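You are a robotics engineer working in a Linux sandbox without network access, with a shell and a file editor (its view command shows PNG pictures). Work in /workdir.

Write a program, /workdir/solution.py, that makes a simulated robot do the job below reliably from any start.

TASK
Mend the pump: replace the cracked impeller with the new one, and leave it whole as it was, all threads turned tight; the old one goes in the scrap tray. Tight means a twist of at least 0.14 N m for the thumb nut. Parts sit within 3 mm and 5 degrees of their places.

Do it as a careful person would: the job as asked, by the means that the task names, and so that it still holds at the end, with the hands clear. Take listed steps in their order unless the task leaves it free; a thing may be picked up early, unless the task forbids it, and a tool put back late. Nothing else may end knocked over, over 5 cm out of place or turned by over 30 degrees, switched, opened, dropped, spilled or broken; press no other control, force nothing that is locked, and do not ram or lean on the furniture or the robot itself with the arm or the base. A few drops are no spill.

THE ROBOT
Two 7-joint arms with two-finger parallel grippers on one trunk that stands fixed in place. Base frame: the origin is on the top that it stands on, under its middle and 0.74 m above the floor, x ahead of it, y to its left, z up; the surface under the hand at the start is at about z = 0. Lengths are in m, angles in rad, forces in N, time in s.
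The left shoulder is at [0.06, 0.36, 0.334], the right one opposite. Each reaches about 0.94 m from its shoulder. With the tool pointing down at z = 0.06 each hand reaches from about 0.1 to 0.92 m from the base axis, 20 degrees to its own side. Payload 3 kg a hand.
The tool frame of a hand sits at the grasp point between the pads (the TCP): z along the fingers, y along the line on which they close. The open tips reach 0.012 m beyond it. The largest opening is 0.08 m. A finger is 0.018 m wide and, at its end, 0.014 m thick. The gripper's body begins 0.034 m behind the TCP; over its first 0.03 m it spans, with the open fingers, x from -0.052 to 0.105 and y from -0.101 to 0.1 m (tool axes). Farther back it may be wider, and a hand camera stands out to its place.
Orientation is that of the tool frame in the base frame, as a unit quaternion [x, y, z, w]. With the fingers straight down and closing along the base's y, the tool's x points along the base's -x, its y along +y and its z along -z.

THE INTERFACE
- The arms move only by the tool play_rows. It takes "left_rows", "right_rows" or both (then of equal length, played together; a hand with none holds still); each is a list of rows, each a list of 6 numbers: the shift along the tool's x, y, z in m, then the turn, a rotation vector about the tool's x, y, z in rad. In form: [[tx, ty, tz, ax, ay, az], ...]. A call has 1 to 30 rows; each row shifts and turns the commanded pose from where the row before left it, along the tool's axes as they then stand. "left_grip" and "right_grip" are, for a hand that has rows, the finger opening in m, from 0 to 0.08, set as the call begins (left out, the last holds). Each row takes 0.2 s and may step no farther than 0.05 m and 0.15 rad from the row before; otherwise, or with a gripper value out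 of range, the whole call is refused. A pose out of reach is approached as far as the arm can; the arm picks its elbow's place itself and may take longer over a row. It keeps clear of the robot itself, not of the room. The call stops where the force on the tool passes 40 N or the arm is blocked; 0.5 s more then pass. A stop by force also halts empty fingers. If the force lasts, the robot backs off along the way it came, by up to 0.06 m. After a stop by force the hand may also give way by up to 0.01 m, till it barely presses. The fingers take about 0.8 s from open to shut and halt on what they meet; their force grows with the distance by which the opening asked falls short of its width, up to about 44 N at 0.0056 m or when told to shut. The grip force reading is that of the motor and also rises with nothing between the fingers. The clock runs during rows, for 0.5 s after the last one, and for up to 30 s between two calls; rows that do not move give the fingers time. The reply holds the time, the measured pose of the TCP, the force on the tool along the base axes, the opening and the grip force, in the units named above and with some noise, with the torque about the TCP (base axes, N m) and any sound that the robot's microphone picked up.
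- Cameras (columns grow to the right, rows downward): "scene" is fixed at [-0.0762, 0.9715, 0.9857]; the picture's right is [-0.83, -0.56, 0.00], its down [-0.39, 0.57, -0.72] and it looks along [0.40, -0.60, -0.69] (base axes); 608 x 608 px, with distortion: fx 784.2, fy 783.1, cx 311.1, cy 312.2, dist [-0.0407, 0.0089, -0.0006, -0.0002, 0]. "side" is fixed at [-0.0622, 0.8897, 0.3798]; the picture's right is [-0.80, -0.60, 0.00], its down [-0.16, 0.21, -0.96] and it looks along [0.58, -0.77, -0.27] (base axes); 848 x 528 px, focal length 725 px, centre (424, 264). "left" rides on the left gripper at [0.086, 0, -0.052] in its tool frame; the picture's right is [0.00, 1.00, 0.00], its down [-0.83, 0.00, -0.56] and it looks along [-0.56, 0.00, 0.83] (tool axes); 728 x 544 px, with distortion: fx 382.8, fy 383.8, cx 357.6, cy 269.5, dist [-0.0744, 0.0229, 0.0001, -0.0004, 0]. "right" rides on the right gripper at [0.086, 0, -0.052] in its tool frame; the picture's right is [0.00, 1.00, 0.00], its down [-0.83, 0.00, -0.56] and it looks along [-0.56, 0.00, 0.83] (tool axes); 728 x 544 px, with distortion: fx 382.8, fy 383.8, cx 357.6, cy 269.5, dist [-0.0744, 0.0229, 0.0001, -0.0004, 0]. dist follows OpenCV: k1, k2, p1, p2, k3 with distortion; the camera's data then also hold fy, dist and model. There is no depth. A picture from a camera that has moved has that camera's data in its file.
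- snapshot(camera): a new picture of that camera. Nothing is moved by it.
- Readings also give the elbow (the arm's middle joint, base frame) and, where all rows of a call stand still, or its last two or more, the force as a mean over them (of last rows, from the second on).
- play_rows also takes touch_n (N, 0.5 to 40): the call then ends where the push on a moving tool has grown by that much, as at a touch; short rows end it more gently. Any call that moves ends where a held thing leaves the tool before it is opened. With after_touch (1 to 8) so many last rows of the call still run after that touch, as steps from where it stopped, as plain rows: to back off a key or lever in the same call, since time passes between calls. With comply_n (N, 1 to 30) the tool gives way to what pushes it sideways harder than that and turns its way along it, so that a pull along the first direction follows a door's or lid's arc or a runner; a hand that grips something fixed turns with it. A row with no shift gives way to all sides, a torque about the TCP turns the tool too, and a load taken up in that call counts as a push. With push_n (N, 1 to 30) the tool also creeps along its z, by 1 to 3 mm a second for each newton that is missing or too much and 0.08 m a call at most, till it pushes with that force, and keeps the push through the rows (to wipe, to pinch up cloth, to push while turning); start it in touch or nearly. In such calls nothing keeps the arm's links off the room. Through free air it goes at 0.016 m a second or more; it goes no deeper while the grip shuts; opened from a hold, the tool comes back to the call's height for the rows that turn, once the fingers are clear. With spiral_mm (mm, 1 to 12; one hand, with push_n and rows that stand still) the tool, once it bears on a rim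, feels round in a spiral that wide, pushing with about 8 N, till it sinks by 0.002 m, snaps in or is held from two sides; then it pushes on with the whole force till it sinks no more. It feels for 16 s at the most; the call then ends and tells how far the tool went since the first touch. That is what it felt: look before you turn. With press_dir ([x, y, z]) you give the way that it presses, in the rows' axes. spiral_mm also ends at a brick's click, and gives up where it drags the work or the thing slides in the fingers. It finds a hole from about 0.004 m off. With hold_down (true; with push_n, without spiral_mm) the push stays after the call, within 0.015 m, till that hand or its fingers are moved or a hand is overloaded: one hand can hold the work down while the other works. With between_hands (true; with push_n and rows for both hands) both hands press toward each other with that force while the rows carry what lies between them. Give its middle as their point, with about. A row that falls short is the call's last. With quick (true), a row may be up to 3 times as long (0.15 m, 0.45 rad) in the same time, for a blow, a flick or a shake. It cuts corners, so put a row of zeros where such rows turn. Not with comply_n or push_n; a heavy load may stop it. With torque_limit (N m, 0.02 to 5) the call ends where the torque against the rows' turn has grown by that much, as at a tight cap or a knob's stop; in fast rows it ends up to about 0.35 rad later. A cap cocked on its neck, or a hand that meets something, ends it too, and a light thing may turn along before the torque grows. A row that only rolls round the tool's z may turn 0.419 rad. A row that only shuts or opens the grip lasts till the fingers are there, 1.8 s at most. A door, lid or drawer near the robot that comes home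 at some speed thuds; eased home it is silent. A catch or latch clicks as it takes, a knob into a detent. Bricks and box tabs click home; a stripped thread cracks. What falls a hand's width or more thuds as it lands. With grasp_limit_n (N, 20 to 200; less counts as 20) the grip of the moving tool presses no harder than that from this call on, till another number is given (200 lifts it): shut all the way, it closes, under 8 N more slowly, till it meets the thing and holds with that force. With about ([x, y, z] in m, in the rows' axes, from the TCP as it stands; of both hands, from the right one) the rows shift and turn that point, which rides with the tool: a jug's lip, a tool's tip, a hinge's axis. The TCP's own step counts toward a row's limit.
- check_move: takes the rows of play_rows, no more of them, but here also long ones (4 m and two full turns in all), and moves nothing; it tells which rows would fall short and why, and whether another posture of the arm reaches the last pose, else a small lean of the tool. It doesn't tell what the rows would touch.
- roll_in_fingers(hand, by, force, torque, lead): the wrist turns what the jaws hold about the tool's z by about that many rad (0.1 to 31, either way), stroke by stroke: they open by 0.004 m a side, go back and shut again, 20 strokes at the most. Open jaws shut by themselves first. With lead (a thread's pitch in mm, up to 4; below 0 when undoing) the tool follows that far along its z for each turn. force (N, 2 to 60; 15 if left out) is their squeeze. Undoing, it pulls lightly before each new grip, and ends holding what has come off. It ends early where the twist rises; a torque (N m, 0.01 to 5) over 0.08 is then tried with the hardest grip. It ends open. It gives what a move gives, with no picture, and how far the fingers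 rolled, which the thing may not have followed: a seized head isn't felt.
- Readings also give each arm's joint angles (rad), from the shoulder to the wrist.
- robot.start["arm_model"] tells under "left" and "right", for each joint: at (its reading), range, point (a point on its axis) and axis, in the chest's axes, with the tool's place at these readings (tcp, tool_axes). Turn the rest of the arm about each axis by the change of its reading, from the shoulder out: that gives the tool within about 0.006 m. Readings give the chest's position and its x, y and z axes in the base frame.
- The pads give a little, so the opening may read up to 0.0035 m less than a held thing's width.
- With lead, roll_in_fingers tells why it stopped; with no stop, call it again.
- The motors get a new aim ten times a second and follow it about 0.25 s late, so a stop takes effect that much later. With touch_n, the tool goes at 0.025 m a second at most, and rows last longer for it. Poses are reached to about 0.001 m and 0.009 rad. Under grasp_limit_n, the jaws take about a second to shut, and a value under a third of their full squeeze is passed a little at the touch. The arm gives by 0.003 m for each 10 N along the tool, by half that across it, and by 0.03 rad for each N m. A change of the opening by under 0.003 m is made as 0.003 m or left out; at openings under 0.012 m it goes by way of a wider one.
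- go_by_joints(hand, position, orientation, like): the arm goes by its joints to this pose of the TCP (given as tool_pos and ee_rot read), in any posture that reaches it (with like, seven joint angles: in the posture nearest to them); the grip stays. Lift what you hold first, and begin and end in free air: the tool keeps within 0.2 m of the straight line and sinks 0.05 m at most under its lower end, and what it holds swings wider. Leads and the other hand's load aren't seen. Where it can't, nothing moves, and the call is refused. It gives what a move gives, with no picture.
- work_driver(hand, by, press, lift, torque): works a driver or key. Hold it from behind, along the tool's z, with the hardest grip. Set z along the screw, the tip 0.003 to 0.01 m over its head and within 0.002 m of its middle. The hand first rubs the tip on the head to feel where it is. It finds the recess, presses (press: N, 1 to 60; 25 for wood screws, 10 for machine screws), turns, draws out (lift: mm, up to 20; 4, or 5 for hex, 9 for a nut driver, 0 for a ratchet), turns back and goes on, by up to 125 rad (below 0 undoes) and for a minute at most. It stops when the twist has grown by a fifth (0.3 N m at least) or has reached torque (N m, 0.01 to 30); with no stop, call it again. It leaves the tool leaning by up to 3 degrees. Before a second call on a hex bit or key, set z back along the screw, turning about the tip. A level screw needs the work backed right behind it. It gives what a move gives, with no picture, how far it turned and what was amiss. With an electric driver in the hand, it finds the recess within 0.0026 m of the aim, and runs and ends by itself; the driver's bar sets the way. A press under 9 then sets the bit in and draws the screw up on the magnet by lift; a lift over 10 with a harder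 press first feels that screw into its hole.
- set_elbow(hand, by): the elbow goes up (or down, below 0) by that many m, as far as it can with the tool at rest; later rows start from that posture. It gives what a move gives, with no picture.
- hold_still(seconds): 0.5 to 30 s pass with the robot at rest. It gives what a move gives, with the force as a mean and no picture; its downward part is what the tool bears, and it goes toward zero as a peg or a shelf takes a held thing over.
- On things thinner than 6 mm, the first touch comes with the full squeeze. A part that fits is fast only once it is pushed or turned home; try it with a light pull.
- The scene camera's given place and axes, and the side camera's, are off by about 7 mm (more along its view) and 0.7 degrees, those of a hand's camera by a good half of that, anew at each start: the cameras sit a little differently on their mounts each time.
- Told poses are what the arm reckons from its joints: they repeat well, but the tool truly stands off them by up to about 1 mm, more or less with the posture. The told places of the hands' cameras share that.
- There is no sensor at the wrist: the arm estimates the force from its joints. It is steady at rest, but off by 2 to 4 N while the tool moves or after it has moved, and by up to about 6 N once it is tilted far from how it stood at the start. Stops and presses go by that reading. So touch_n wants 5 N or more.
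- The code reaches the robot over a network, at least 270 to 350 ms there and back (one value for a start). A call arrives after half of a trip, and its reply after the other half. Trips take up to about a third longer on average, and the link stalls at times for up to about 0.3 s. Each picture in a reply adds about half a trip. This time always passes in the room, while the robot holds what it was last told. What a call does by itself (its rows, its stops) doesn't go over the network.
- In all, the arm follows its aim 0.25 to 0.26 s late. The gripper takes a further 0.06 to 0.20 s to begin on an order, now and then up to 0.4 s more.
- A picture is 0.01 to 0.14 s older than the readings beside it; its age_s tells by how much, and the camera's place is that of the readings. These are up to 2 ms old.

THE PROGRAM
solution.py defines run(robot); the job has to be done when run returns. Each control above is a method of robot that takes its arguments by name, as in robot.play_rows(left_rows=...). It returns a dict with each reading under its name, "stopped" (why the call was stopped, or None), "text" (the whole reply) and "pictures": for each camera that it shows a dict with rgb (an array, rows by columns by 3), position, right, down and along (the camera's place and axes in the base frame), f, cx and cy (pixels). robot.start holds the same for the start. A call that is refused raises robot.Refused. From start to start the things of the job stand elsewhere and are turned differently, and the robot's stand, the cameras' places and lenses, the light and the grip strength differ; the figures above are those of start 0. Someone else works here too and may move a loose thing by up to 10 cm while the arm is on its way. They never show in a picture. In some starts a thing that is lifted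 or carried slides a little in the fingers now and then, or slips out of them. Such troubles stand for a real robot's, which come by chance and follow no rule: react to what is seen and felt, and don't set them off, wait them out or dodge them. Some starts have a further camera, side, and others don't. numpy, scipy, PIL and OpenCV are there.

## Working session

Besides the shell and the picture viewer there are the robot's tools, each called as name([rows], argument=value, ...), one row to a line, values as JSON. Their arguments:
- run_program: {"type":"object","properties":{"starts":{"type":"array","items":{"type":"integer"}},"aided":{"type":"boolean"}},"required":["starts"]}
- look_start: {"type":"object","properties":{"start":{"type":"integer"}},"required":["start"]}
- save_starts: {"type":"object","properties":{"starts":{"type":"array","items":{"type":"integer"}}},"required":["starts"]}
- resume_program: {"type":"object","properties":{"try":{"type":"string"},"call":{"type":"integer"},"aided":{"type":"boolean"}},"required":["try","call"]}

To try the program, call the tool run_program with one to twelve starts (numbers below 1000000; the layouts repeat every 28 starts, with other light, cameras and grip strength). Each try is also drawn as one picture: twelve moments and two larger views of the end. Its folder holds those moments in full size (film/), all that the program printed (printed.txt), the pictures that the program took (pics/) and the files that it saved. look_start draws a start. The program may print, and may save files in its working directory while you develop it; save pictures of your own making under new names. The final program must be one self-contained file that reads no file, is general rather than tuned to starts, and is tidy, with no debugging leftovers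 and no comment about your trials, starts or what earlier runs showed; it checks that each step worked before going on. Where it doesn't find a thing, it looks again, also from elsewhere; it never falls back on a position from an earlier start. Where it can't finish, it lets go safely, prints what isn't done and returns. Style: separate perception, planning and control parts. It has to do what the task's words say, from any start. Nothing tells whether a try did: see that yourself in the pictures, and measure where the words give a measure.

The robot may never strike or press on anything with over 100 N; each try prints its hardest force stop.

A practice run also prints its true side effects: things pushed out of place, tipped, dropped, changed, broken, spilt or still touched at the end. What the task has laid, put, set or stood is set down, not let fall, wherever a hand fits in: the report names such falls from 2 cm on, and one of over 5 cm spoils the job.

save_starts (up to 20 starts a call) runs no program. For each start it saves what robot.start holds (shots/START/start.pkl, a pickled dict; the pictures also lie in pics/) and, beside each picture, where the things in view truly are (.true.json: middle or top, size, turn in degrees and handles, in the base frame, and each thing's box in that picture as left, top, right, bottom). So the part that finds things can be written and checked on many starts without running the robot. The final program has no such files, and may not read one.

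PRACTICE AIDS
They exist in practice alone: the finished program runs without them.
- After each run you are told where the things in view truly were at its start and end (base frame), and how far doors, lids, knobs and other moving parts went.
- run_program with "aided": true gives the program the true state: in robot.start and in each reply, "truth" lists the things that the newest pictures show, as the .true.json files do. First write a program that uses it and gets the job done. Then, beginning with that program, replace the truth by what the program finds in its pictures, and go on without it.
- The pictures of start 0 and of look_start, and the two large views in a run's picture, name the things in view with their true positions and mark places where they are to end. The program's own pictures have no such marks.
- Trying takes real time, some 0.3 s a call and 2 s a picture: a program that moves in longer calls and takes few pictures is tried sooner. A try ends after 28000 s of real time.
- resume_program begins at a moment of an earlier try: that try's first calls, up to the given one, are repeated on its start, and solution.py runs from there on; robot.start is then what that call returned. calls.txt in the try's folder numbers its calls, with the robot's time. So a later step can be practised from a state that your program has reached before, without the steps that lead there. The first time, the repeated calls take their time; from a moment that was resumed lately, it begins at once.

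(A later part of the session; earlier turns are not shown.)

```bash
cd /workdir && cat src/20_camera.py src/30_pump.py
```

```text
# ======================================================================================================================
# Perception
# ======================================================================================================================

class View:
    """One picture of a hand camera, with the geometry that ties it to the base frame."""

    def __init__(self, picture, tool, opening, mount=np.zeros(6), gains=np.ones(3)):
        u, _, vt = np.linalg.svd(np.array([picture["right"], picture["down"], picture["along"]], float).T)
        self.told = Frame(np.array(picture["position"], float), u @ vt)
        self.camera = self.told.nudged(mount, self.told)
        self.tool = tool
        self.focal = np.array([picture["f"], picture.get("fy", picture["f"])], float)
        self.centre = np.array([picture["cx"], picture["cy"]], float)
        self.distortion = np.array(picture.get("dist", np.zeros(5)), float)
        self.rgb = cv2.GaussianBlur(np.asarray(picture["rgb"], np.float32), (0, 0), 0.7)
        self.cues = colour_cues(self.rgb * gains.astype(np.float32))
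        self.cues["seen"] = np.ones(self.rgb.shape[:2], np.float32)
        self.hide(fingers(opening), tool)

    def hide(self, pieces, frame):
        """Leave out of account what these bodies cover."""
        self.cues["seen"] *= 1 - cv2.dilate(self.draw(pieces, frame), np.ones((5, 5), np.uint8))

    def project(self, points):
        local = self.camera.local(points)
        depth = np.maximum(local[..., 2], 1e-3)
        x, y = np.clip(local[..., 0] / depth, -3, 3), np.clip(local[..., 1] / depth, -3, 3)
        k1, k2, p1, p2, k3 = self.distortion
        r2 = x * x + y * y
        near = np.minimum(r2, 2.0)
        gain = 1 + near * (k1 + near * (k2 + near * k3))
        return np.stack([x * gain + 2 * p1 * x * y + p2 * (r2 + 2 * x * x),
                         y * gain + 2 * p2 * x * y + p1 * (r2 + 2 * y * y)], -1) * self.focal + self.centre

    def draw(self, pieces, frame):
        """The mask of the pixels that these bodies would cover."""
        mask = np.zeros(self.rgb.shape[:2], np.uint8)
        for piece in pieces:
            cv2.fillConvexPoly(mask, cv2.convexHull(np.int32(self.project(frame.point(piece)) * 16)), 1, shift=4)
        return mask

    def sample(self, cue, pixels):
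        """The cue's values at a two-dimensional array of pixels; zero outside the picture."""
        return sample(self.cues[cue], pixels)

    def at(self, cue, points):
        return self.sample(cue, self.project(points)[None])[0]


def sample(image, pixels):
    pixels = pixels.astype(np.float32)
    return cv2.remap(image, pixels[..., 0], pixels[..., 1], cv2.INTER_LINEAR)


def colour_gains(picture):
    """Channel gains that give the table, which fills most of an overview, its usual hue."""
    rgb = cv2.GaussianBlur(np.asarray(picture["rgb"], np.float32), (0, 0), 1.0)[::4, ::4].reshape(-1, 3) + 6
    hues = np.log(rgb[:, [0, 2]] / rgb[:, [1]])
    usual = table = np.array([0.23, -0.27])
    for width in (0.18, 0.14, 0.1, 0.1, 0.07, 0.07):
        table = np.median(hues[np.linalg.norm(hues - table, axis=1) < width], 0)
    return np.exp(np.insert(usual - table, 1, 0.0))


def colour_cues(rgb):
    """Masks of the colours that matter, and the pictures in which edges are traced."""
    r, g, b = np.moveaxis(cv2.GaussianBlur(rgb, (0, 0), 0.8) + 6, 2, 0)
    red, blue = np.log(r / g), np.log(b / g)
    light = np.log(rgb.mean(2) + 12)
    wood = (red > 0.09) & (red < 0.42) & (blue < -0.10) & (blue > -0.55) & (red + blue < 0.14)
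    grey = (red > -0.045) & (red < 0.13) & (blue > -0.2) & (blue < 0.12)
    usual = np.median(light[wood] if wood.any() else light)
    masks = {
        "wood": wood,
        "grey": grey,
        "dark": (red < 0.15) & (np.abs(blue) < 0.2) & (light < usual - 0.15) & ((red > -0.045) | (light < usual - 0.9)),
        "pale": (np.abs(red) < 0.16) & (np.abs(blue) < 0.22) & (light > usual - 0.15),
        "white": (np.abs(red) < 0.14) & (np.abs(blue) < 0.2) & (light > usual - 0.6),
        "tan": (red > 0.15) & (red < 0.6) & (blue < -0.36) & (red + blue < 0.1),
        "teal": (red < -0.045) & (blue > -0.13) & (blue < 0.16),
        "blue": (blue > 0.2) & (red < 0.0),
        "red": (red + blue > 0.24) & (red > 0.2),
        "yellow": (blue < -0.5) & (red + blue < -0.35),
    }
    cues = {name: np.float32(mask) for name, mask in masks.items()}
    cues.update(light=light, colour=np.log(rgb + 12),
                greenish=2 * (rgb[..., 1] - rgb[..., 0]) / (rgb[..., 1] + rgb[..., 0] + 24))
    return cues


# A piece of outline in a thing's own frame: points on it, its direction there, a direction that leads outward, the cue
# that steps there, the sign of that step going outward (0 for any change), and the colour that lies beyond, if known.
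Edge = namedtuple("Edge", "points along outward cue sign beyond", defaults=[None])
Fit = namedtuple("Fit", "frame support")


def best_of(fits):
    return max(fits, key=lambda fit: fit.support)


def round_edge(centre, radius, sign):
    angles = np.linspace(0, 2 * np.pi, int(np.clip(radius * 5000, 24, 64)), endpoint=False)
    return Edge(centre + radius * level(angles), level(angles + np.pi / 2), level(angles),
                "light" if sign else "colour", sign)


def normals_of(edge, frame, view):
    """An edge's pixels and its outward normals there."""
    pixels, along, outward = (view.project(frame.point(edge.points + 1e-3 * way))
                              for way in (0.0, edge.along, edge.outward))
    normals = (along - pixels)[:, ::-1] * [1, -1]
    normals *= np.sign((normals * (outward - pixels)).sum(1, keepdims=True))
    return pixels, normals / (np.linalg.norm(normals, axis=1, keepdims=True) + 1e-9)


def silhouette(pieces, frame, view):
    """The outline that these bodies together show to the camera."""
    rows = []
    for piece in pieces:
        hull = piece[cv2.convexHull(np.float32(view.project(frame.point(piece))), returnPoints=False)[:, 0]]
        for a, b in zip(hull, np.roll(hull, -1, 0)):
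            length = np.linalg.norm(b - a)
            count = int(np.ceil(length / 0.002))
            for share in (np.arange(count) + 0.5) / count:
                point = a + (b - a) * share
                rows.append([point, (b - a) / length, (point - piece.mean(0)) * 50])
    edge = Edge(*np.swapaxes(rows, 0, 1), "colour", 0)
    pixels, normals = normals_of(edge, frame, view)
    outer = sample(view.draw(pieces, frame), (pixels + 3 * normals)[None])[0] == 0
    return Edge(edge.points[outer], edge.along[outer], edge.outward[outer], "colour", 0)


def trace(edge, frame, view, reach):
    """Look for the step along each normal. Returns where it lies, the normals, which were found and which in sight."""
    pixels, normals = normals_of(edge, frame, view)
    offsets = np.arange(-reach - 1.0, reach + 1.01, 0.25)
    profile = view.sample(edge.cue, pixels[:, None] + normals[:, None] * offsets[:, None])
    step, offsets = profile[:, 6:] - profile[:, :-6], offsets[3:-3]
    step = step * edge.sign if edge.sign else np.sqrt((step ** 2).mean(2))
    peaks = (step[:, 1:-1] >= step[:, :-2]) & (step[:, 1:-1] > step[:, 2:])
    best = (step[:, 1:-1] * peaks * np.exp(-(offsets[1:-1] / reach) ** 2)).argmax(1) + 1
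    rows = np.arange(len(best))
    before, peak, after = step[rows, best - 1], step[rows, best], step[rows, best + 1]
    shift = offsets[best] + 0.125 * (before - after) / np.minimum(before - 2 * peak + after, -1e-6)
    in_sight = view.sample("seen", pixels[:, None] + normals[:, None] * [[-2], [2]]).min(1) > 0.99
    found = in_sight & peaks[rows, best - 1] & (peak > 0.04)
    pixels = pixels + normals * np.where(found, shift, 0)[:, None]
    found &= view.sample("seen", pixels[None])[0] > 0.99
    if edge.beyond:
        found &= view.sample(edge.beyond, (pixels + 4 * normals)[None])[0] > 0.5
    return pixels, normals, found, in_sight


def fit_values(views, outline, arrange, start, spread, reaches):
    """Fit values so that a thing's outline lies on the edges in the views; spread is how far from zero they may be.
    arrange(values, view) gives the thing's frame. Returns them and the share of the outline that the edges bear out."""
    values, support = np.array(start, float), 0.0
    for reach in reaches:
        traced = []
        for view in views:
            frame = arrange(values, view)
            parts = [(e.points, *trace(e, frame, view, reach)) for e in outline(frame, view) if len(e.points)]
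            traced.append([np.concatenate(column) for column in zip(*parts)])

        def misses(trial):
            rows = []
            for each, (points, pixels, normals, found, _) in zip(views, traced):
                placed = arrange(trial, each).point(points)
                rows.append(((each.project(placed) - pixels) * normals).sum(1)[found])
            return np.concatenate(rows)

        miss = misses(values)
        slopes = np.stack([(misses(values + nudge) - miss) / 1e-5 for nudge in np.eye(len(values)) * 1e-5], 1)
        change = np.zeros(len(values))
        for scale in np.array([1, 0.6, 0.4, 0.3, 0.3]) * reach:
            weighted = slopes.T / (1 + ((miss + slopes @ change) / scale) ** 2) ** 2 / 4
            change = np.linalg.solve(weighted @ slopes + np.diag(spread ** -2.0),
                                     -weighted @ miss - values / spread ** 2)
        values += change
        support = (np.abs(misses(values)) < 1.0).sum() / max(sum(t[4].sum() for t in traced), 30)
    return values, support


def fit_frame(views, outline, frame, spread, reaches, basis=None):
    """Fit a thing's frame; spread is how far off it may be along and about the axes of basis."""
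    basis = basis or upright(frame.p)
    values, support = fit_values(views, outline, lambda v, view: frame.nudged(v, basis), np.zeros(6), spread, reaches)
    return Fit(frame.nudged(values, basis), support)


class Grid:
    """A level map of the table, onto which views are laid."""

    def __init__(self, centre, half, cell):
        self.cell = cell
        xs, ys = (np.arange(c - half, c + half, cell) for c in centre[:2])
        self.points = np.stack([*np.meshgrid(xs, ys, indexing="ij"), np.zeros((len(xs), len(ys)))], -1)

    def lay(self, views, cues, height):
        """Maps of the cues in a level plane; each cell is taken from the nearest view that sees it."""
        maps, nearest = np.zeros((len(cues), *self.points.shape[:2]), np.float32), np.inf
        for view in views:
            pixels = view.project(self.points + UP * height)
            distance = np.where(view.sample("seen", pixels) > 0.99, apart(self.points, view.camera.p), np.inf)
            maps = np.where(distance < nearest, [view.sample(cue, pixels) for cue in cues], maps)
            nearest = np.minimum(nearest, distance)
        return maps

    def score(self, terms, half, yaw=0.0):
        """How well a pattern fits at each cell. A term is a map and a stencil, which is a function of x and y in the
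        thing's frame; it scores the map's mean under the stencil."""
        span = np.arange(-int(half / self.cell), int(half / self.cell) + 1) * self.cell
        x, y = np.meshgrid(span, span, indexing="ij")
        x, y = x * np.cos(yaw) + y * np.sin(yaw), y * np.cos(yaw) - x * np.sin(yaw)
        kernels = [np.float32(stencil(x, y)) for _, stencil in terms]
        return sum(cv2.filter2D(image, -1, kernel / kernel.sum(), borderType=cv2.BORDER_CONSTANT)
                   for (image, _), kernel in zip(terms, kernels))

    def match(self, terms, half, yaws, allowed):
        """The place where a pattern fits best, with its score."""
        scores = np.array([np.where(allowed, self.score(terms, half, yaw), -np.inf) for yaw in yaws])
        turn, *cell = np.unravel_index(scores.argmax(), scores.shape)
        return Fit(upright(self.points[tuple(cell)], yaws[turn]), float(scores.max()))


def band(size, inner, outer):
    """The stencil of a strip along a rectangle's border, from inner to outer (outward counts as positive)."""
    def stencil(x, y):
        outside = np.maximum(np.abs(x) - size[0] / 2, np.abs(y) - size[1] / 2)
        return (outside >= inner) & (outside <= outer)
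    return stencil


def ring(inner, outer):
    return lambda x, y: (np.hypot(x, y) >= inner) & (np.hypot(x, y) <= outer)


def strip(near, far, inner, outer):
    """The stencil from near to far along x, and from inner to outer on both sides of it."""
    return lambda x, y: (x >= near) & (x <= far) & (np.abs(y) >= inner) & (np.abs(y) <= outer)


def search_rectangle(views, colour, size, height, near, within):
    """The rough place of a coloured rectangle on the table, or None."""
    best, yaws = Fit(upright(near), 0.0), np.radians(np.arange(0, 180, 5))
    for half, cell in ((within, 0.005), (0.012, 0.0015)):
        grid = Grid(best.frame.p, half + 0.14, cell)
        own, wood = grid.lay(views, (colour, "wood"), height)
        terms = [(own - wood, band(size, -0.018, -0.001)), (wood - own, band(size, 0.001, 0.016)),
                 (-wood, band(size, -1, 0))]
        best = grid.match(terms, 0.14, yaws, apart(grid.points, best.frame.p) < half)
        yaws = best.frame.yaw + np.radians(np.arange(-4, 4.1, 1))
    return best.frame if best.support > 0.9 else None


def search_tray(views, colour, near, within):
    return search_rectangle(views, colour, TRAY_SIZE, TRAY_RIM * 0.7, near, within)


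def search_pump(views, near, within):
    """The rough place of the pump, or None. Its yellow coil tells which way round it stands."""
    plate = search_rectangle(views, "teal", PLATE_SIZE, PLATE_TOP / 2, near, within)
    if plate is None:
        return None
    coil = lattice([-0.05, -0.04], np.linspace(-0.025, 0.025, 6), [0.02, 0.03, 0.04])
    return max((plate, upright(plate.p, plate.yaw + np.pi)),
               key=lambda pump: sum(view.at("yellow", pump.point(coil)).mean() for view in views))


def search_leaflet(views, pump):
    """The middle of the foot of the leaflet's face, which stands behind the pump with x away from it, or None."""
    grid = Grid(pump.p + [0.2, 0, 0], 0.55, 0.005)
    wood, pale = grid.lay(views, ("wood", "pale"), 0.0)
    half = LEAFLET_WIDTH / 2
    terms = [(pale - wood, strip(0.003, 0.03, 0, half)), (wood - pale, strip(-0.02, -0.002, 0, half)),
             (0.4 * (wood - pale), strip(-0.005, 0.015, half + 0.005, half + 0.03))]
    allowed = (grid.points[..., 0] > pump.p[0] + 0.06) & (apart(grid.points, pump.p) < 0.42)
    best = grid.match(terms, half + 0.04, np.radians(np.arange(-16, 17, 2)), allowed)
    return best.frame if best.support > 0.9 else None


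def search_cloth(views, pump):
    """Points that cover the yellow cloth beside the work."""
    grid = Grid(pump.p, 0.8, 0.02)
    yellow, = grid.lay(views, ("yellow",), 0.03)
    thick = cv2.morphologyEx(np.uint8(yellow > 0.5), cv2.MORPH_OPEN, np.ones((3, 3), np.uint8)) > 0
    return grid.points[thick & (apart(grid.points, pump.p) > 0.15)]


def bare_table(views, centre):
    """Points of a grid on the table, and how far the bare wood reaches around each."""
    grid = Grid(centre, 0.45, 0.005)
    wood = np.max([grid.lay([view], ("wood",), 0.0)[0] for view in views], 0)
    room = cv2.distanceTransform(cv2.medianBlur(np.uint8(wood > 0.5), 3), cv2.DIST_L2, 5) * grid.cell
    return grid.points[::2, ::2].reshape(-1, 3), room[::2, ::2].ravel()


def plate_edges(pump, view):
    """The jig plate's silhouette: its lower edge on the sides that face the camera, else its upper edge."""
    eye, edges = pump.local(view.camera.p), []
    for axis, sign in ((0, 1), (0, -1), (1, 1), (1, -1)):
        outward, along = np.eye(3)[axis] * sign, np.eye(3)[1 - axis]
        height = 0.0 if sign * eye[axis] > PLATE_SIZE[axis] / 2 else PLATE_TOP
        shares = np.linspace(-0.44, 0.44, 24)[:, None]
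        points = outward * PLATE_SIZE[axis] / 2 + along * shares * PLATE_SIZE[1 - axis] + UP * height
        edges.append(Edge(points, along, outward, "greenish", -1, "wood"))
    return edges


def pump_outline(circles):
    return lambda pump, view: plate_edges(pump, view) + [round_edge(*each) for each in circles]


INLET_CIRCLES = [(UP * (HOUSING_SEAT + HOUSING.height), HOUSING.marks[0][1], 1)]
NUT_CIRCLES = [(stud + UP * (NUT_SEAT + NUT.height), NUT.marks[0][1], 1) for stud in STUDS]
STANDING = np.array([0.01, 0.01, 1e-6, 1e-6, 1e-6, 0.1])


def calibrate(views, pump, doubt):
    """Fit the camera's mount and the closed pump's place, known to within doubt, to views from several sides."""
    def arrange(trial, view):
        view.camera = view.told.nudged(trial[6:], view.told)
        return pump.nudged(trial, pump)

    spread = np.r_[STANDING * doubt / 0.01, np.full(3, 0.004), np.full(3, 0.008)]
    values, _ = fit_values(views, plate_edges, arrange, np.zeros(12), spread, (24, 16, 8, 4))
    values, support = fit_values(views, pump_outline(INLET_CIRCLES + NUT_CIRCLES), arrange, values, spread,
                                 (8, 5, 3, 2, 2))
    return Fit(pump.nudged(values, pump), support), values[6:]


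def refine_pump(view, pump, closed):
    """The pump's exact place from one near view, or None if it isn't where it was."""
    rough = fit_frame([view], plate_edges, pump, STANDING, (12, 6, 3)).frame
    fit = fit_frame([view], pump_outline(INLET_CIRCLES if closed else []), rough, STANDING, (3, 2, 2))
    return fit.frame if fit.support > 0.35 else None


def part_outline(part):
    def outline(frame, view):
        facing = frame.local(view.camera.p)[2] > part.height
        return [silhouette(part.pieces, frame, view)] + [round_edge(*mark) for mark in part.marks if facing]
    return outline


def overlap(view, part, frame):
    """How much more of the part's colour lies within its silhouette than just around it: 1 for a perfect match."""
    mask = view.draw(part.pieces, frame)
    left, top, width, height = cv2.boundingRect(mask)
    rim = 1 + int(0.004 * view.focal[0] / np.linalg.norm(frame.p - view.camera.p))
    window = np.s_[max(top - rim, 0):top + height + rim, max(left - rim, 0):left + width + rim]
    mask, own, seen = mask[window], view.cues[part.colour][window], view.cues["seen"][window]
    inside, around = mask * seen, (cv2.dilate(mask, np.ones((2 * rim + 1,) * 2, np.uint8)) - mask) * seen
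    return float((own * inside).sum() / max(inside.sum(), 0.6 * mask.sum(), 1) - (own * around).sum() / (around.sum() + 1))


def climb(score, frame, step, spin):
    """Slide and turn a frame on the level, in ever smaller steps, while that raises its score."""
    best = Fit(frame, score(frame))
    moves = [sign * np.eye(6)[axis] * size for axis, size in ((0, step), (1, step), (5, spin)) if size for sign in (1, -1)]
    for scale in (1, 0.5, 0.25):
        for _ in range(8):
            tries = [best.frame.nudged(move * scale, upright(best.frame.p)) for move in moves]
            better = best_of(Fit(each, score(each)) for each in tries)
            if better.support <= best.support:
                break
            best = better
    return best


def search_part(view, part, near, within, floor):
    """Fits of the likeliest places of a loose part, best first; floor(point) is the height of what lies there."""
    score = partial(overlap, view, part)
    grid, size = Grid(near, within + 0.08, 0.002), part.radius * 0.6
    own, = grid.lay([view], (part.colour,), floor(near) + part.height / 2)
    blobs = grid.score([(own, ring(0, size)), (-own, ring(part.radius * 1.3, part.radius * 1.3 + 0.01))], 0.1)
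    blobs[apart(grid.points, near) > within] = 0
    yaws = np.arange(0, 2 * np.pi / part.turns, np.pi / 9) if part.turns else [0.0]
    fits = []
    while len(fits) < 6 and blobs.max() > 0.15:
        spot = grid.points[np.unravel_index(blobs.argmax(), blobs.shape)]
        blobs[apart(grid.points, spot) < part.radius * 1.5] = 0
        starts = [upright(at_height(spot, floor(spot)), yaw) for yaw in yaws]
        fits.append(best_of(climb(score, start, 0.003, 0.12 if part.turns else 0) for start in starts))
    return sorted(fits, key=lambda fit: -fit.support)


def find_part(view, part, near, within, floor):
    """The exact place of a part that stands upright within that distance, or None. The nearest good match counts."""
    spread = STANDING * [0.3, 0.3, 1, 1, 1, 1 if part.turns else 1e-5]
    fits = []
    for rough in search_part(view, part, near, within, floor)[:4]:
        frame, support = fit_frame([view], part_outline(part), rough.frame, spread, (5, 3, 2, 2))
        fits.append(Fit(frame, support + overlap(view, part, frame)))
    good = [fit for fit in fits if fit.support > max(1.05, max(each.support for each in fits) - 0.3)]
    return min((fit.frame for fit in good), key=lambda frame: apart(frame.p, near), default=None)


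def refine_held(view, part, hold):
    """The frame, as seen from the tool, of a part that was gripped at hold and may have slid or swung since."""
    def refit(frame):
        return fit_frame([view], part_outline(part), frame, spread, (4, 3, 2, 2), view.tool)

    spread = np.array([0.0002, 0.0001, 0.002, 0.002, 0.005, 0.02 if part.turns else 1e-6])
    gripped = view.tool.carry(hold)
    fits = [refit(gripped._replace(p=gripped.p - UP * slide)) for slide in np.arange(-0.002, 0.0125, 0.001)]
    best = refit(best_of(fits).frame)
    return Fit(view.tool.relative(best.frame), best.support)


def shows_ground(view, colour, centre, radius):
    """Whether what can be seen of that level disc has this colour."""
    disc = np.vstack([cylinder(share * radius, 0, 0, centre) for share in (0.3, 0.65, 1.0)])
    seen = view.at("seen", disc)
    return (view.at(colour, disc) * seen).sum() >= 0.7 * seen.sum()
```

```bash
cd /workdir && cat dev/lg.py dev/util.py dev/build.sh dev/f1.py; ls dev; ls runs | tail -30; nproc; free -g
```

```text
import pickle,sys,numpy as np
np.set_printoptions(precision=4,suppress=True,linewidth=250)
def show(run,a,b,name=None,only=None):
    for e in pickle.load(open(f'/workdir/runs/{run}/log.pkl','rb')):
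        if not a<=e['n']<=b: continue
        r=e['r']; st='>'.join(e['stack'][-2:])
        if only and only not in '>'.join(e['stack']): continue
        if e['name']=='snapshot': o='look '+st
        else:
            h=e['hand']; p=np.array(r[h+'_tool_pos'])
            o='%s %s %s e%s y%.2f l%.2f F%s Mz%.2f op%.4f'%(h[0],'J' if e['name']=='go_by_joints' else e['stack'][-1] if e['stack'][-1]!='slide' else e['stack'][-2],p,np.round((p-e['cmd'])*1e3,1),e['goal'][1],e['goal'][2],np.array(r[h+'_contact_force']),r[h+'_moment'][2],r[h+'_opening'])
            if r['stopped']: o+=' STOP' if 'asked' in r['stopped'] else ' STOP '+r['stopped'][:90]
            x=[l for l in r['text'].split('\n') if not l.startswith(('left_','right_','chest','time_s','truth','left joints','right joints','stopped'))]
            if x: o+=' '+'|'.join(x)[:100]
        if name:
            t=[t for t in r.get('truth',[]) if name in t['name'] and 'centre' in t]
            if t and e['name']!='snapshot': t=sorted(t,key=lambda t:np.linalg.norm(np.array(t['centre'])-p))[:1]
            o+=''.join(' T%s %d %d'%(t['centre'],t['yaw'],t['tilt']) for t in t)
        print(e['n'],o)
if __name__=='__main__': show(sys.argv[1],int(sys.argv[2]),int(sys.argv[3]),*sys.argv[4:])
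import pickle,glob,time,sys
for f in sorted(glob.glob('/workdir/src/[1-6]*.py')): exec(open(f).read())
np.set_printoptions(precision=4,suppress=True,linewidth=200)
def load(f):
    d=pickle.load(open(f,'rb'))
    if isinstance(d,dict) and 'pic' in d and d['pic']['rgb'].ndim<3: d['pic']['rgb']=cv2.imdecode(d['pic']['rgb'],1)
    return d
def mk(d,mount=None,gains=None):
    if isinstance(d,str): d=load(d)
    return View(d['pic'],Frame(d['p'],d['R']),d['opening'],d.get('mount',np.zeros(6)) if mount is None else mount,d.get('gains',np.ones(3)) if gains is None else gains)
def tr(d,name):
    return [(t['centre'],t['yaw'],t['tilt']) for t in d['truth'] or [] if t['name']==name and 'centre' in t]
def draw(view,P,k=2,col=(0,255,0),gamma=0.7,around=None,half=110):
    im=cv2.resize(np.uint8(255*(np.clip(view.rgb,0,255)/255)**gamma),None,fx=k,fy=k,interpolation=cv2.INTER_CUBIC)
    for u in view.project(np.vstack(P)): cv2.circle(im,tuple(int(a) for a in np.round((u+0.5)*k-0.5)),1,col,-1)
    if around is not None:
        u=np.clip(view.project(around).astype(int),half,[728-half,544-half]); im=im[k*(u[1]-half):k*(u[1]+half),k*(u[0]-half):k*(u[0]+half)]
    return im[::-1,::-1]
def pts(outline,frame,view): return [frame.point(e.points) for e in outline(frame,view)]
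def save(im): cv2.imwrite('/workdir/pics/a.png',np.ascontiguousarray(im[:,:,::-1]))
def sheet(ims,nc):
    ims=list(ims)
    while len(ims)%nc: ims.append(ims[0]*0)
    save(np.vstack([np.hstack(ims[i:i+nc]) for i in range(0,len(ims),nc)]))
#!/bin/bash
# build.sh final | build.sh dev [stop-step-prefix] [extra.py]
cd /workdir
cat src/[1-6]*.py > solution.py
if [ "$1" = dev ]; then echo "STOP = '$2'" >> solution.py; cat dev/harness.py >> solution.py; [ -n "$3" ] && cat $3 >> solution.py; fi
python -m py_compile solution.py && wc -l solution.py
# kinematic dry run of the whole job
exec(open('/workdir/dev/q1.py').read().split("if __name__")[0])
import types,traceback
def dry(s,seed=0,verbose=False):
    sc0,_=build(s); st=load(f'/workdir/shots/{s}/start.pkl'); rng=np.random.default_rng(seed*100+s)
    robot=types.SimpleNamespace(start=st,Refused=KeyError,play_rows='rows',go_by_joints='joints')
    job=Job(robot); sc=job.scene; ev=[]
    def order(self,control,goal,**a):
        q=self.planner.model.solve(goal)
        if q is None or (q<self.planner.model.limits[:,0]).any() or (q>self.planner.model.limits[:,1]).any(): ev.append('!LIMIT %s %s'%(self.hand[0],goal.p))
        self.aim=goal; self.tool=self.command=goal.frame; self.report='snap'
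        g=a.get(self.hand+'_grip')
        if g is not None: self.opening=g or NUT.width
        return 'torque_limit' in a
    def clasp(self,part): self.opening=part.width; ev.append('%s%s%s'%(part.name[0],self.hand[0].upper(),'%.2f'%self.aim.lean if abs(self.aim.lean)>.01 else '')) if part is not NUT else 0
    def lower(self,z,force=6.,step=0):
        caller=traceback.extract_stack()[-2].name
        if caller=='set_down': self.slide(self.aim.at(z+.006)); return True
        if caller in('fit_impeller','fit_housing'): self.slide(self.aim.at(z+(.015 if caller=='fit_impeller' else .008))); return True
        self.slide(self.aim.at(z)); return False
    Arm.order,Arm.clasp,Arm.lower=order,clasp,lower
    Arm.look=lambda self:types.SimpleNamespace(hide=lambda *a:0,camera=self.tool)
    Arm.holds_fast=lambda self:self.item is not None
    G=globals()
    G['search_pump']=lambda *a:sc.pump or sc0.pump
    G['search_leaflet']=lambda *a:sc0.leaflet
    G['search_tray']=lambda v,c,*a:sc.trays.get(c) or sc0.trays[c]
    G['search_cloth']=lambda *a:sc0.cloth
    G['bare_table']=lambda *a:sc0.table
    G['calibrate']=lambda v,p,d:(Fit(p,1),np.zeros(6))
    G['refine_pump']=lambda v,p,c:p
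    G['refine_held']=lambda v,p,h:Fit(h,1)
    G['shows_ground']=lambda *a:True
    def find_part(v,part,near,within,floor):
        it=min((i for i in sc.items if i.part is part),key=lambda i:apart(i.place.p,near) if i.place else 9)
        if it.fitted: return sc.pump.carry(it.seat)
        if it is sc.new and not it.__dict__.get('seen'): it.seen=True; return sc0.new.place
        return upright(at_height(near,floor(near)),it.place.yaw)
    G['find_part']=find_part
    if seed:
        for _ in range(200):
            d=rng.uniform(.04,.1)*level(rng.uniform(0,7)); c=rng.choice(['blue','red']); t=sc0.trays[c]; t=t._replace(p=t.p+d)
            P=t.point(lattice([-.5,0,.5],[-.5,0,.5],[0])*[*TRAY_SIZE,0])
            l=sc0.leaflet.local(P)
            if apart(P,sc0.pump.p).min()>.1 and not((l[:,0]>-.01)&(np.abs(l[:,1])<.22)).any() and min(apart(P,[.06,y]).min() for y in(.36,-.36))>.11 and np.abs(P[:,1]).max()<.5:
                sc0.trays[c]=t
                if c=='blue': sc0.new.place=sc0.new.place._replace(p=sc0.new.place.p+d)
                ev.append('%s>%s'%(c,t.p[:2].round(2))); break
    _route=Planner.route
    def route(self,*a):
        r=_route(self,*a)
        if r and len(r)>1: ev.append('via%d'%len(r))
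        return r
    Planner.route=route
    t0=time.time()
    try:
      for name,step in job.steps():
        for k in range(4):
            try:
                if k: job.recover()
                step(); break
            except Setback as e: ev.append('[%s: %s]'%(name,e))
        else: ev.append('FAILED'); break
    finally: Planner.route=_route
    return '%2d/%d %s %.0fs'%(s,seed,' '.join(ev),time.time()-t0)
if __name__=='__main__':
    from multiprocessing import Pool
    seeds=eval(sys.argv[1]); L=[int(a) for a in sys.argv[2:]] or range(28)
    with Pool() as p:
        for o in p.starmap(dry,[(s,k) for k in seeds for s in L],1): print(o[:400])
base.py
build.sh
cal0R.pkl
core0.py
e1.py
f1.py
harness.py
k1.py
kin.py
layouts.py
lg.py
m1.py
m2.py
m3.py
m4.py
mk.sh
mkr.sh
mont.py
p1.py
p2.py
p3.py
p4.py
p5.py
q1.py
sh2.py
show.py
t1.py
t2.py
t3.py
util.py
vis.py
x1.py
x2.py
x3.py
x4.py
x5.py
x6.py
x7.py
x8.py
011_start0
012_start0
013_start0
014_start0
015_start0
016_start0
017_start1
017_start22
017_start4
018_start1
018_start22
018_start9
019_start17
019_start2
020_start17
020_start2
020_start9
021_start9
022_start0
022_start10
022_start11
022_start14
022_start17
022_start19
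022_start2
022_start24
022_start26
022_start3
022_start5
022_start7
2
               total        used        free      shared  buff/cache   available
Mem:               3           0           3           0           0           3
Swap:              0           0           0
```

```bash
cd /workdir && cat dev/harness.py dev/q1.py dev/mkr.sh dev/e1.py; for r in runs/022_*; do echo "== $r"; cat $r/printed.txt | cut -c1-220 | head -20; done
```

```text
# ---- development harness ----
import pickle, time, traceback, sys
np.set_printoptions(precision=4, suppress=True, linewidth=200)
LOG, NOTE = [], open('note.txt', 'w')
def note(*a): print(*a, file=NOTE, flush=True)
class Proxy:
    def __init__(s, robot):
        s.robot, s.start, s.Refused, s.n, s.last, s.pics = robot, robot.start, robot.Refused, 0, robot.start, 0
    def __getattr__(s, name):
        def call(**kw):
            stack = [f.name for f in traceback.extract_stack()[:-1] if f.name not in ('run', '_run', '<module>', 'attempt', 'order', 'play', 'w', 'main', '<genexpr>', 'look', 'inner')]
            s.n += 1
            r = getattr(s.robot, name)(**kw)
            if name != 'snapshot': s.last = r
            s.reply = r
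            LOG.append(dict(n=s.n, name=name, kw=kw, stack=stack[-6:], r={k: v for k, v in r.items() if k != 'pictures'}))
            return r
        return call
_order, _look, _attempt, _run = Arm.order, Arm.look, Job.attempt, run
def order(self, control, goal, **kw):
    try: return _order(self, control, goal, **kw)
    finally:
        if LOG: LOG[-1].update(hand=self.hand, goal=(goal.p, goal.yaw, goal.lean), cmd=self.command.p, item=self.item and self.item.part.name, hold=self.item and tuple(self.hold))
def look(self):
    v = _look(self); P = self.robot; pic = dict(P.reply['pictures'][self.hand])
    pic['rgb'] = cv2.imencode('.png', np.asarray(pic['rgb']))[1]
    sc = self.planner.scene
    pickle.dump(dict(pic=pic, truth=P.reply.get('truth'), p=self.tool.p, R=self.tool.axes, opening=self.opening, mount=self.mount, gains=self.gains,
                     pump=sc.pump and tuple(sc.pump), closed=sc.housing.fitted, item=self.item and self.item.part.name, hold=self.item and tuple(self.hold), stack=LOG[-1]['stack'], hand=self.hand), open('v%04d.pkl' % P.n, 'wb'))
    return v
def attempt(self, name, step, tries):
    P = self.arms[0].robot; note('==', name, 'call', P.n, 't', P.last['time_s'])
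    if STOP and name.startswith(STOP): raise StopIteration
    def inner():
        try: step()
        except Setback as e: note('SETBACK call', P.n, e); raise
    try: return _attempt(self, name, inner, tries)
    finally: pickle.dump(LOG, open('log.pkl', 'wb'))
def brief(x):
    if isinstance(x, Fit): return brief(x.frame) + ' s=%.2f' % x.support
    if isinstance(x, Frame): return '%s yaw %.1f tilt %.1f' % (x.p, np.degrees(x.yaw), np.degrees(x.tilt))
    if isinstance(x, tuple): return ' '.join(map(brief, x))
    return str(x)
def spy(name):
    f = globals()[name]
    def w(*a, **k):
        r = f(*a, **k); note('  ', LOG[-1]['n'], name, getattr(a[1], 'name', a[1] if isinstance(a[1], str) else ''), brief(r)); return r
    globals()[name] = w
for _n in ('search_pump', 'search_tray', 'search_leaflet', 'calibrate', 'refine_pump', 'find_part', 'refine_held', 'shows_ground'): spy(_n)
Arm.order, Arm.look, Job.attempt = order, look, attempt
def run(robot):
    try: _run(Proxy(robot))
    except StopIteration: pass
    finally: pickle.dump(LOG, open('log.pkl', 'wb'))
exec(open('/workdir/dev/util.py').read())
sys.path.insert(0,'/workdir/dev')
from layouts import layout
def build(s):
    th=layout(s); st=load(f'/workdir/shots/{s}/start.pkl'); sc=Scene()
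    F=lambda n:upright(at_height(th[n][0],0),np.radians(th[n][1] or 0))
    sc.pump=F('pump jig'); lf=F('pump leaflet'); y=lf.yaw+np.pi/2
    sc.leaflet=upright(lf.p-0.0965*level(y),y)
    sc.trays={'blue':F('spares tray' if 'spares tray' in th else 'new impeller'),'red':F('scrap tray')}
    if 'yellow t-shirt' in th: sc.cloth=cylinder(0.08,0,0,at_height(th['yellow t-shirt'][0],0))
    sc.new.place=upright(at_height(th['new impeller'][0],.004))
    g=Grid(sc.pump.p,0.45,0.005); P=g.points; free=np.ones(P.shape[:2],bool)
    for f,size in [(sc.pump,PLATE_SIZE)]+[(t,TRAY_SIZE) for t in sc.trays.values()]: free&=~(np.abs(f.local(P)[...,:2])<size/2).all(-1)
    l=sc.leaflet.local(P); free&=~((l[...,0]>0)&(np.abs(l[...,1])<.21))
    free&=(P[...,0]>0.06)&(P[...,0]<0.55)&(np.abs(P[...,1])<0.53)
    for c in ([.06,.36],[.06,-.36]): free&=apart(P,c)>0.13
    room=cv2.distanceTransform(np.uint8(free),cv2.DIST_L2,5)*g.cell
    sc.table=P[::2,::2].reshape(-1,3),room[::2,::2].ravel()
    M={h:ArmModel(st,h) for h in ('left','right')}
    return sc,{'left':Planner(M['left'],M['right'],sc),'right':Planner(M['right'],M['left'],sc)}
if __name__=='__main__':
  for s in map(int,sys.argv[1:]) if sys.argv[1:] else range(28):
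    t0=time.time()
    try: sc,PL=build(s)
    except KeyError as e: print(s,'missing',e); continue
    h=max(PL,key=lambda h:apart(PL[h].model.shoulder,sc.pump.p)); P=PL[h]; o=f'{s:2d} {h[0]} '
    for hh in PL:
        vs=[PL[hh].viewpoint(sc.pump.p+UP*.1,.105,t,le) for t,le in ((0,(.45,.25,0)),(.9,(0,.25,.45)),(-.8,(0,.25,.45)),(-2.5,(0,-.25)),(2.5,(0,-.25)))]
        o+=hh[0]+':'+''.join('-' if v is None else str(int(abs(v.lean)*10)) for v in vs)+' '
    for n in sc.nuts:
        p=P.turning(n); o+=' nut '+('NONE' if p is None else '%.3f'%min(P.room(p.turned(a),n) for a in np.linspace(-.85,.85,5)))
    for it in sc.items[:4]:
        it.parking=P.parking(it); o+=' '+('NONE' if it.parking is None else '%.2f'%apart(it.parking,sc.pump.p))
    for it in sc.items[:4]:
        it.fitted=False; it.place=upright(it.parking) if it.parking is not None else None
    for it,src in ((sc.old,sc.pump.carry(sc.old.seat)),(sc.new,sc.new.place)):
      for hh in PL:
        r='-'
        for lean in LEANS[:5]:
            g=next(PL[hh].grips(it,src,lean),None)
            if g is None: continue
            hold=g.frame.relative(src)
            e=PL[hh].setting(it,hold,sc.trays['red'].p+UP*.004) if it is sc.old else PL[hh].fitting(it,hold)
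            if e is not None: r='%.2f(%d,%d)'%(lean,PL[hh].room(g,it)*1e3,PL[hh].room(e,it)*1e3); break
        o+=f' {it.part.name[0]}{hh[0]}:{r}'
    print(o,'%.0fs'%(time.time()-t0))
#!/bin/bash
# mkr.sh script start : resume experiment on top of src
cd /workdir
cat src/[1-6]*.py > solution.py
echo "STOP = ''" >> solution.py; cat dev/harness.py >> solution.py
python - "$2" >> solution.py <<'P'
import pickle,sys
s=pickle.load(open(f'shots/{sys.argv[1]}/start.pkl','rb'))
print('START =',repr({'arm_model':s['arm_model']}))
P
cat >> solution.py <<'P'
def truth(r, name, near=None):
    t = [t for t in r.get('truth', []) if t['name'] == name and 'centre' in t]
    if near is not None: t = sorted(t, key=lambda t: np.linalg.norm(np.array(t['centre'][:2]) - near[:2]))
    return (t[0]['centre'], t[0]['yaw'], t[0]['tilt']) if t else None
def run(robot):
    P = Proxy(robot); P.start = dict(robot.start, **START)
    try: experiment(P, Job(P))
    finally: pickle.dump(LOG, open('log.pkl', 'wb'))
P
cat $1 >> solution.py
python -m py_compile solution.py
def experiment(P, job):
    A = job.arms[0]
    c = np.array([.2551, -.0404, 0]); yaw = -1.12
    def st(): 
        t = truth(P.last, 'new impeller'); j = truth(P.last, 'pump jig')
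        return 'p%s F%s y%d t%d jig%s%s' % (np.round((A.tool.p - c) * 1e3, 1), np.array(P.last['left_contact_force']), t[1], t[2], j[0][:2], ' SNAP' if 'snap' in P.last['text'] else '')
    def begin(d, y=yaw):
        A.slide(A.aim.at(0.098), step=0.002)
        A.slide(Pose(c + [d[0] * 1e-3, d[1] * 1e-3, 0.098], y, 0.0), step=0.002)
        A.lower(0.085, 6.0, 0.002); s = st()
        return A.tool.p[2] > 0.088, s
    for name in ('twist', 'push', 'spiral'):
        for d in ((0, 0), (1, 0), (-1, 0), (0, 1), (0, -1), (1.3, 1.3)):
            stuck, s = begin(d)
            print(name, d, s)
            if not stuck: continue
            if name == 'twist':
                a = A.aim
                A.slide(a.moved(UP * -0.003), step=0.002); s0 = st()
                A.slide(a.moved(UP * -0.003).turned(0.3), a.moved(UP * -0.003).turned(-0.3), a.moved(UP * -0.003)); s1 = st()
                A.lower(0.085, 6.0, 0.002)
                print('     ', s0, '|', s1, '|', st())
            if name == 'push':
                A.lower(0.085, 14.0, 0.002); print('     ', st())
            if name == 'spiral':
                r = P.play_rows(left_rows=[[0] * 6] * 2, push_n=8, spiral_mm=3); A.read(r); A.adopt_pose()
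                print('     ', st(), [l for l in r['text'].split('\n') if not l.startswith(('left_', 'right_', 'chest', 'truth'))])
== runs/022_start0
fit the new impeller: the new impeller has been moved
The pump is mended.
== runs/022_start10
screw on thumb nut 1: the thumb nut has been moved
screw on thumb nut 1: the thumb nut has been moved
screw on thumb nut 3: stopped in row 1 (left hand): the force on the tool passed its limit at 40 N (the readings are from after the stop); the commanded pose is now the measured one
The pump is mended.
== runs/022_start11
fit the new impeller: stopped (right hand): the arm was blocked; the commanded pose is now the measured one
fit the new impeller: stopped (right hand): the arm was blocked; the commanded pose is now the measured one
fit the new impeller: stopped (right hand): the arm was blocked; the commanded pose is now the measured one
fit the new impeller: stopped (right hand): the arm was blocked; the commanded pose is now the measured one
fit the new impeller: stopped (right hand): the arm was blocked; the commanded pose is now the measured one
fit the new impeller: stopped (right hand): the arm was blocked; the commanded pose is now the measured one
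fit the new impeller: stopped (right hand): the arm was blocked; the commanded pose is now the measured one
fit the new impeller: stopped (right hand): the arm was blocked; the commanded pose is now the measured one
Not done: fit the new impeller; put the housing back; screw on thumb nut 1; screw on thumb nut 2; screw on thumb nut 3; tighten thumb nut 1; tighten thumb nut 2; tighten thumb nut 3; check the pump; draw the hands clear
== runs/022_start14
fit the new impeller: stopped in row 2 (right hand): the arm was blocked (upper arm on something outside); the commanded pose is now the measured one
fit the new impeller: stopped in row 2 (right hand): the arm was blocked (upper arm on something outside); the commanded pose is now the measured one
fit the new impeller: stopped in row 2 (right hand): the arm was blocked (upper arm on something outside); the commanded pose is now the measured one
fit the new impeller: stopped in row 2 (right hand): the arm was blocked (upper arm on something outside); the commanded pose is now the measured one
fit the new impeller: stopped in row 2 (right hand): the arm was blocked (upper arm on something outside); the commanded pose is now the measured one
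fit the new impeller: stopped in row 2 (right hand): the arm was blocked (upper arm on something outside); the commanded pose is now the measured one
fit the new impeller: stopped in row 2 (right hand): the arm was blocked (upper arm on something outside); the commanded pose is now the measured one
fit the new impeller: stopped in row 2 (right hand): the arm was blocked (upper arm on something outside); the commanded pose is now the measured one
Not done: fit the new impeller; put the housing back; screw on thumb nut 1; screw on thumb nut 2; screw on thumb nut 3; tighten thumb nut 1; tighten thumb nut 2; tighten thumb nut 3; check the pump; draw the hands clear
== runs/022_start17
take off the housing: the housing slipped out of the fingers
The pump is mended.
== runs/022_start19
take off thumb nut 2: the thumb nut slipped out of the fingers
take off thumb nut 2: something is in the hand's way
take off thumb nut 2: something is in the hand's way
take off thumb nut 2: something is in the hand's way
take off thumb nut 2: something is in the hand's way
take off thumb nut 2: something is in the hand's way
take off thumb nut 2: something is in the hand's way
take off thumb nut 2: something is in the hand's way
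Not done: take off thumb nut 2; take off thumb nut 3; take off the housing; put the cracked impeller in the scrap tray; fit the new impeller; put the housing back; screw on thumb nut 1; screw on thumb nut 2; screw on thu
== runs/022_start2
fit the new impeller: stopped in row 2 (right hand): the arm was blocked (upper arm on something outside); the commanded pose is now the measured one
fit the new impeller: stopped in row 2 (right hand): the arm was blocked (upper arm on something outside); the commanded pose is now the measured one
fit the new impeller: stopped in row 2 (right hand): the arm was blocked (upper arm on something outside); the commanded pose is now the measured one
fit the new impeller: stopped in row 2 (right hand): the arm was blocked (upper arm on something outside); the commanded pose is now the measured one
fit the new impeller: stopped in row 2 (right hand): the arm was blocked (upper arm on something outside); the commanded pose is now the measured one
fit the new impeller: stopped in row 2 (right hand): the arm was blocked (upper arm on something outside); the commanded pose is now the measured one
fit the new impeller: stopped in row 2 (right hand): the arm was blocked (upper arm on something outside); the commanded pose is now the measured one
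fit the new impeller: stopped in row 2 (right hand): the arm was blocked (upper arm on something outside); the commanded pose is now the measured one
Not done: fit the new impeller; put the housing back; screw on thumb nut 1; screw on thumb nut 2; screw on thumb nut 3; tighten thumb nut 1; tighten thumb nut 2; tighten thumb nut 3; check the pump; draw the hands clear
== runs/022_start24
put the cracked impeller in the scrap tray: a move was refused: it found no way there; nothing moved
screw on thumb nut 3: the thumb nut has been moved
The pump is mended.
== runs/022_start26
fit the new impeller: the new impeller has been moved
screw on thumb nut 2: a move was refused: it found no way there; nothing moved
screw on thumb nut 2: a move was refused: it found no way there; nothing moved
screw on thumb nut 2: a move was refused: it found no way there; nothing moved
screw on thumb nut 2: a move was refused: it found no way there; nothing moved
screw on thumb nut 2: a move was refused: it found no way there; nothing moved
screw on thumb nut 2: a move was refused: it found no way there; nothing moved
screw on thumb nut 2: a move was refused: it found no way there; nothing moved
screw on thumb nut 2: a move was refused: it found no way there; nothing moved
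Not done: screw on thumb nut 2; screw on thumb nut 3; tighten thumb nut 1; tighten thumb nut 2; tighten thumb nut 3; check the pump; draw the hands clear
== runs/022_start3
screw on thumb nut 3: the thumb nut has been moved
The pump is mended.
== runs/022_start5
fit the new impeller: the new impeller has been moved
fit the new impeller: a move was refused: it found no way there; nothing moved
fit the new impeller: a move was refused: it found no way there; nothing moved
fit the new impeller: a move was refused: it found no way there; nothing moved
fit the new impeller: a move was refused: it found no way there; nothing moved
fit the new impeller: a move was refused: it found no way there; nothing moved
fit the new impeller: a move was refused: it found no way there; nothing moved
fit the new impeller: a move was refused: it found no way there; nothing moved
Not done: fit the new impeller; put the housing back; screw on thumb nut 1; screw on thumb nut 2; screw on thumb nut 3; tighten thumb nut 1; tighten thumb nut 2; tighten thumb nut 3; check the pump; draw the hands clear
== runs/022_start7
fit the new impeller: the new impeller has been moved
The pump is mended.
```

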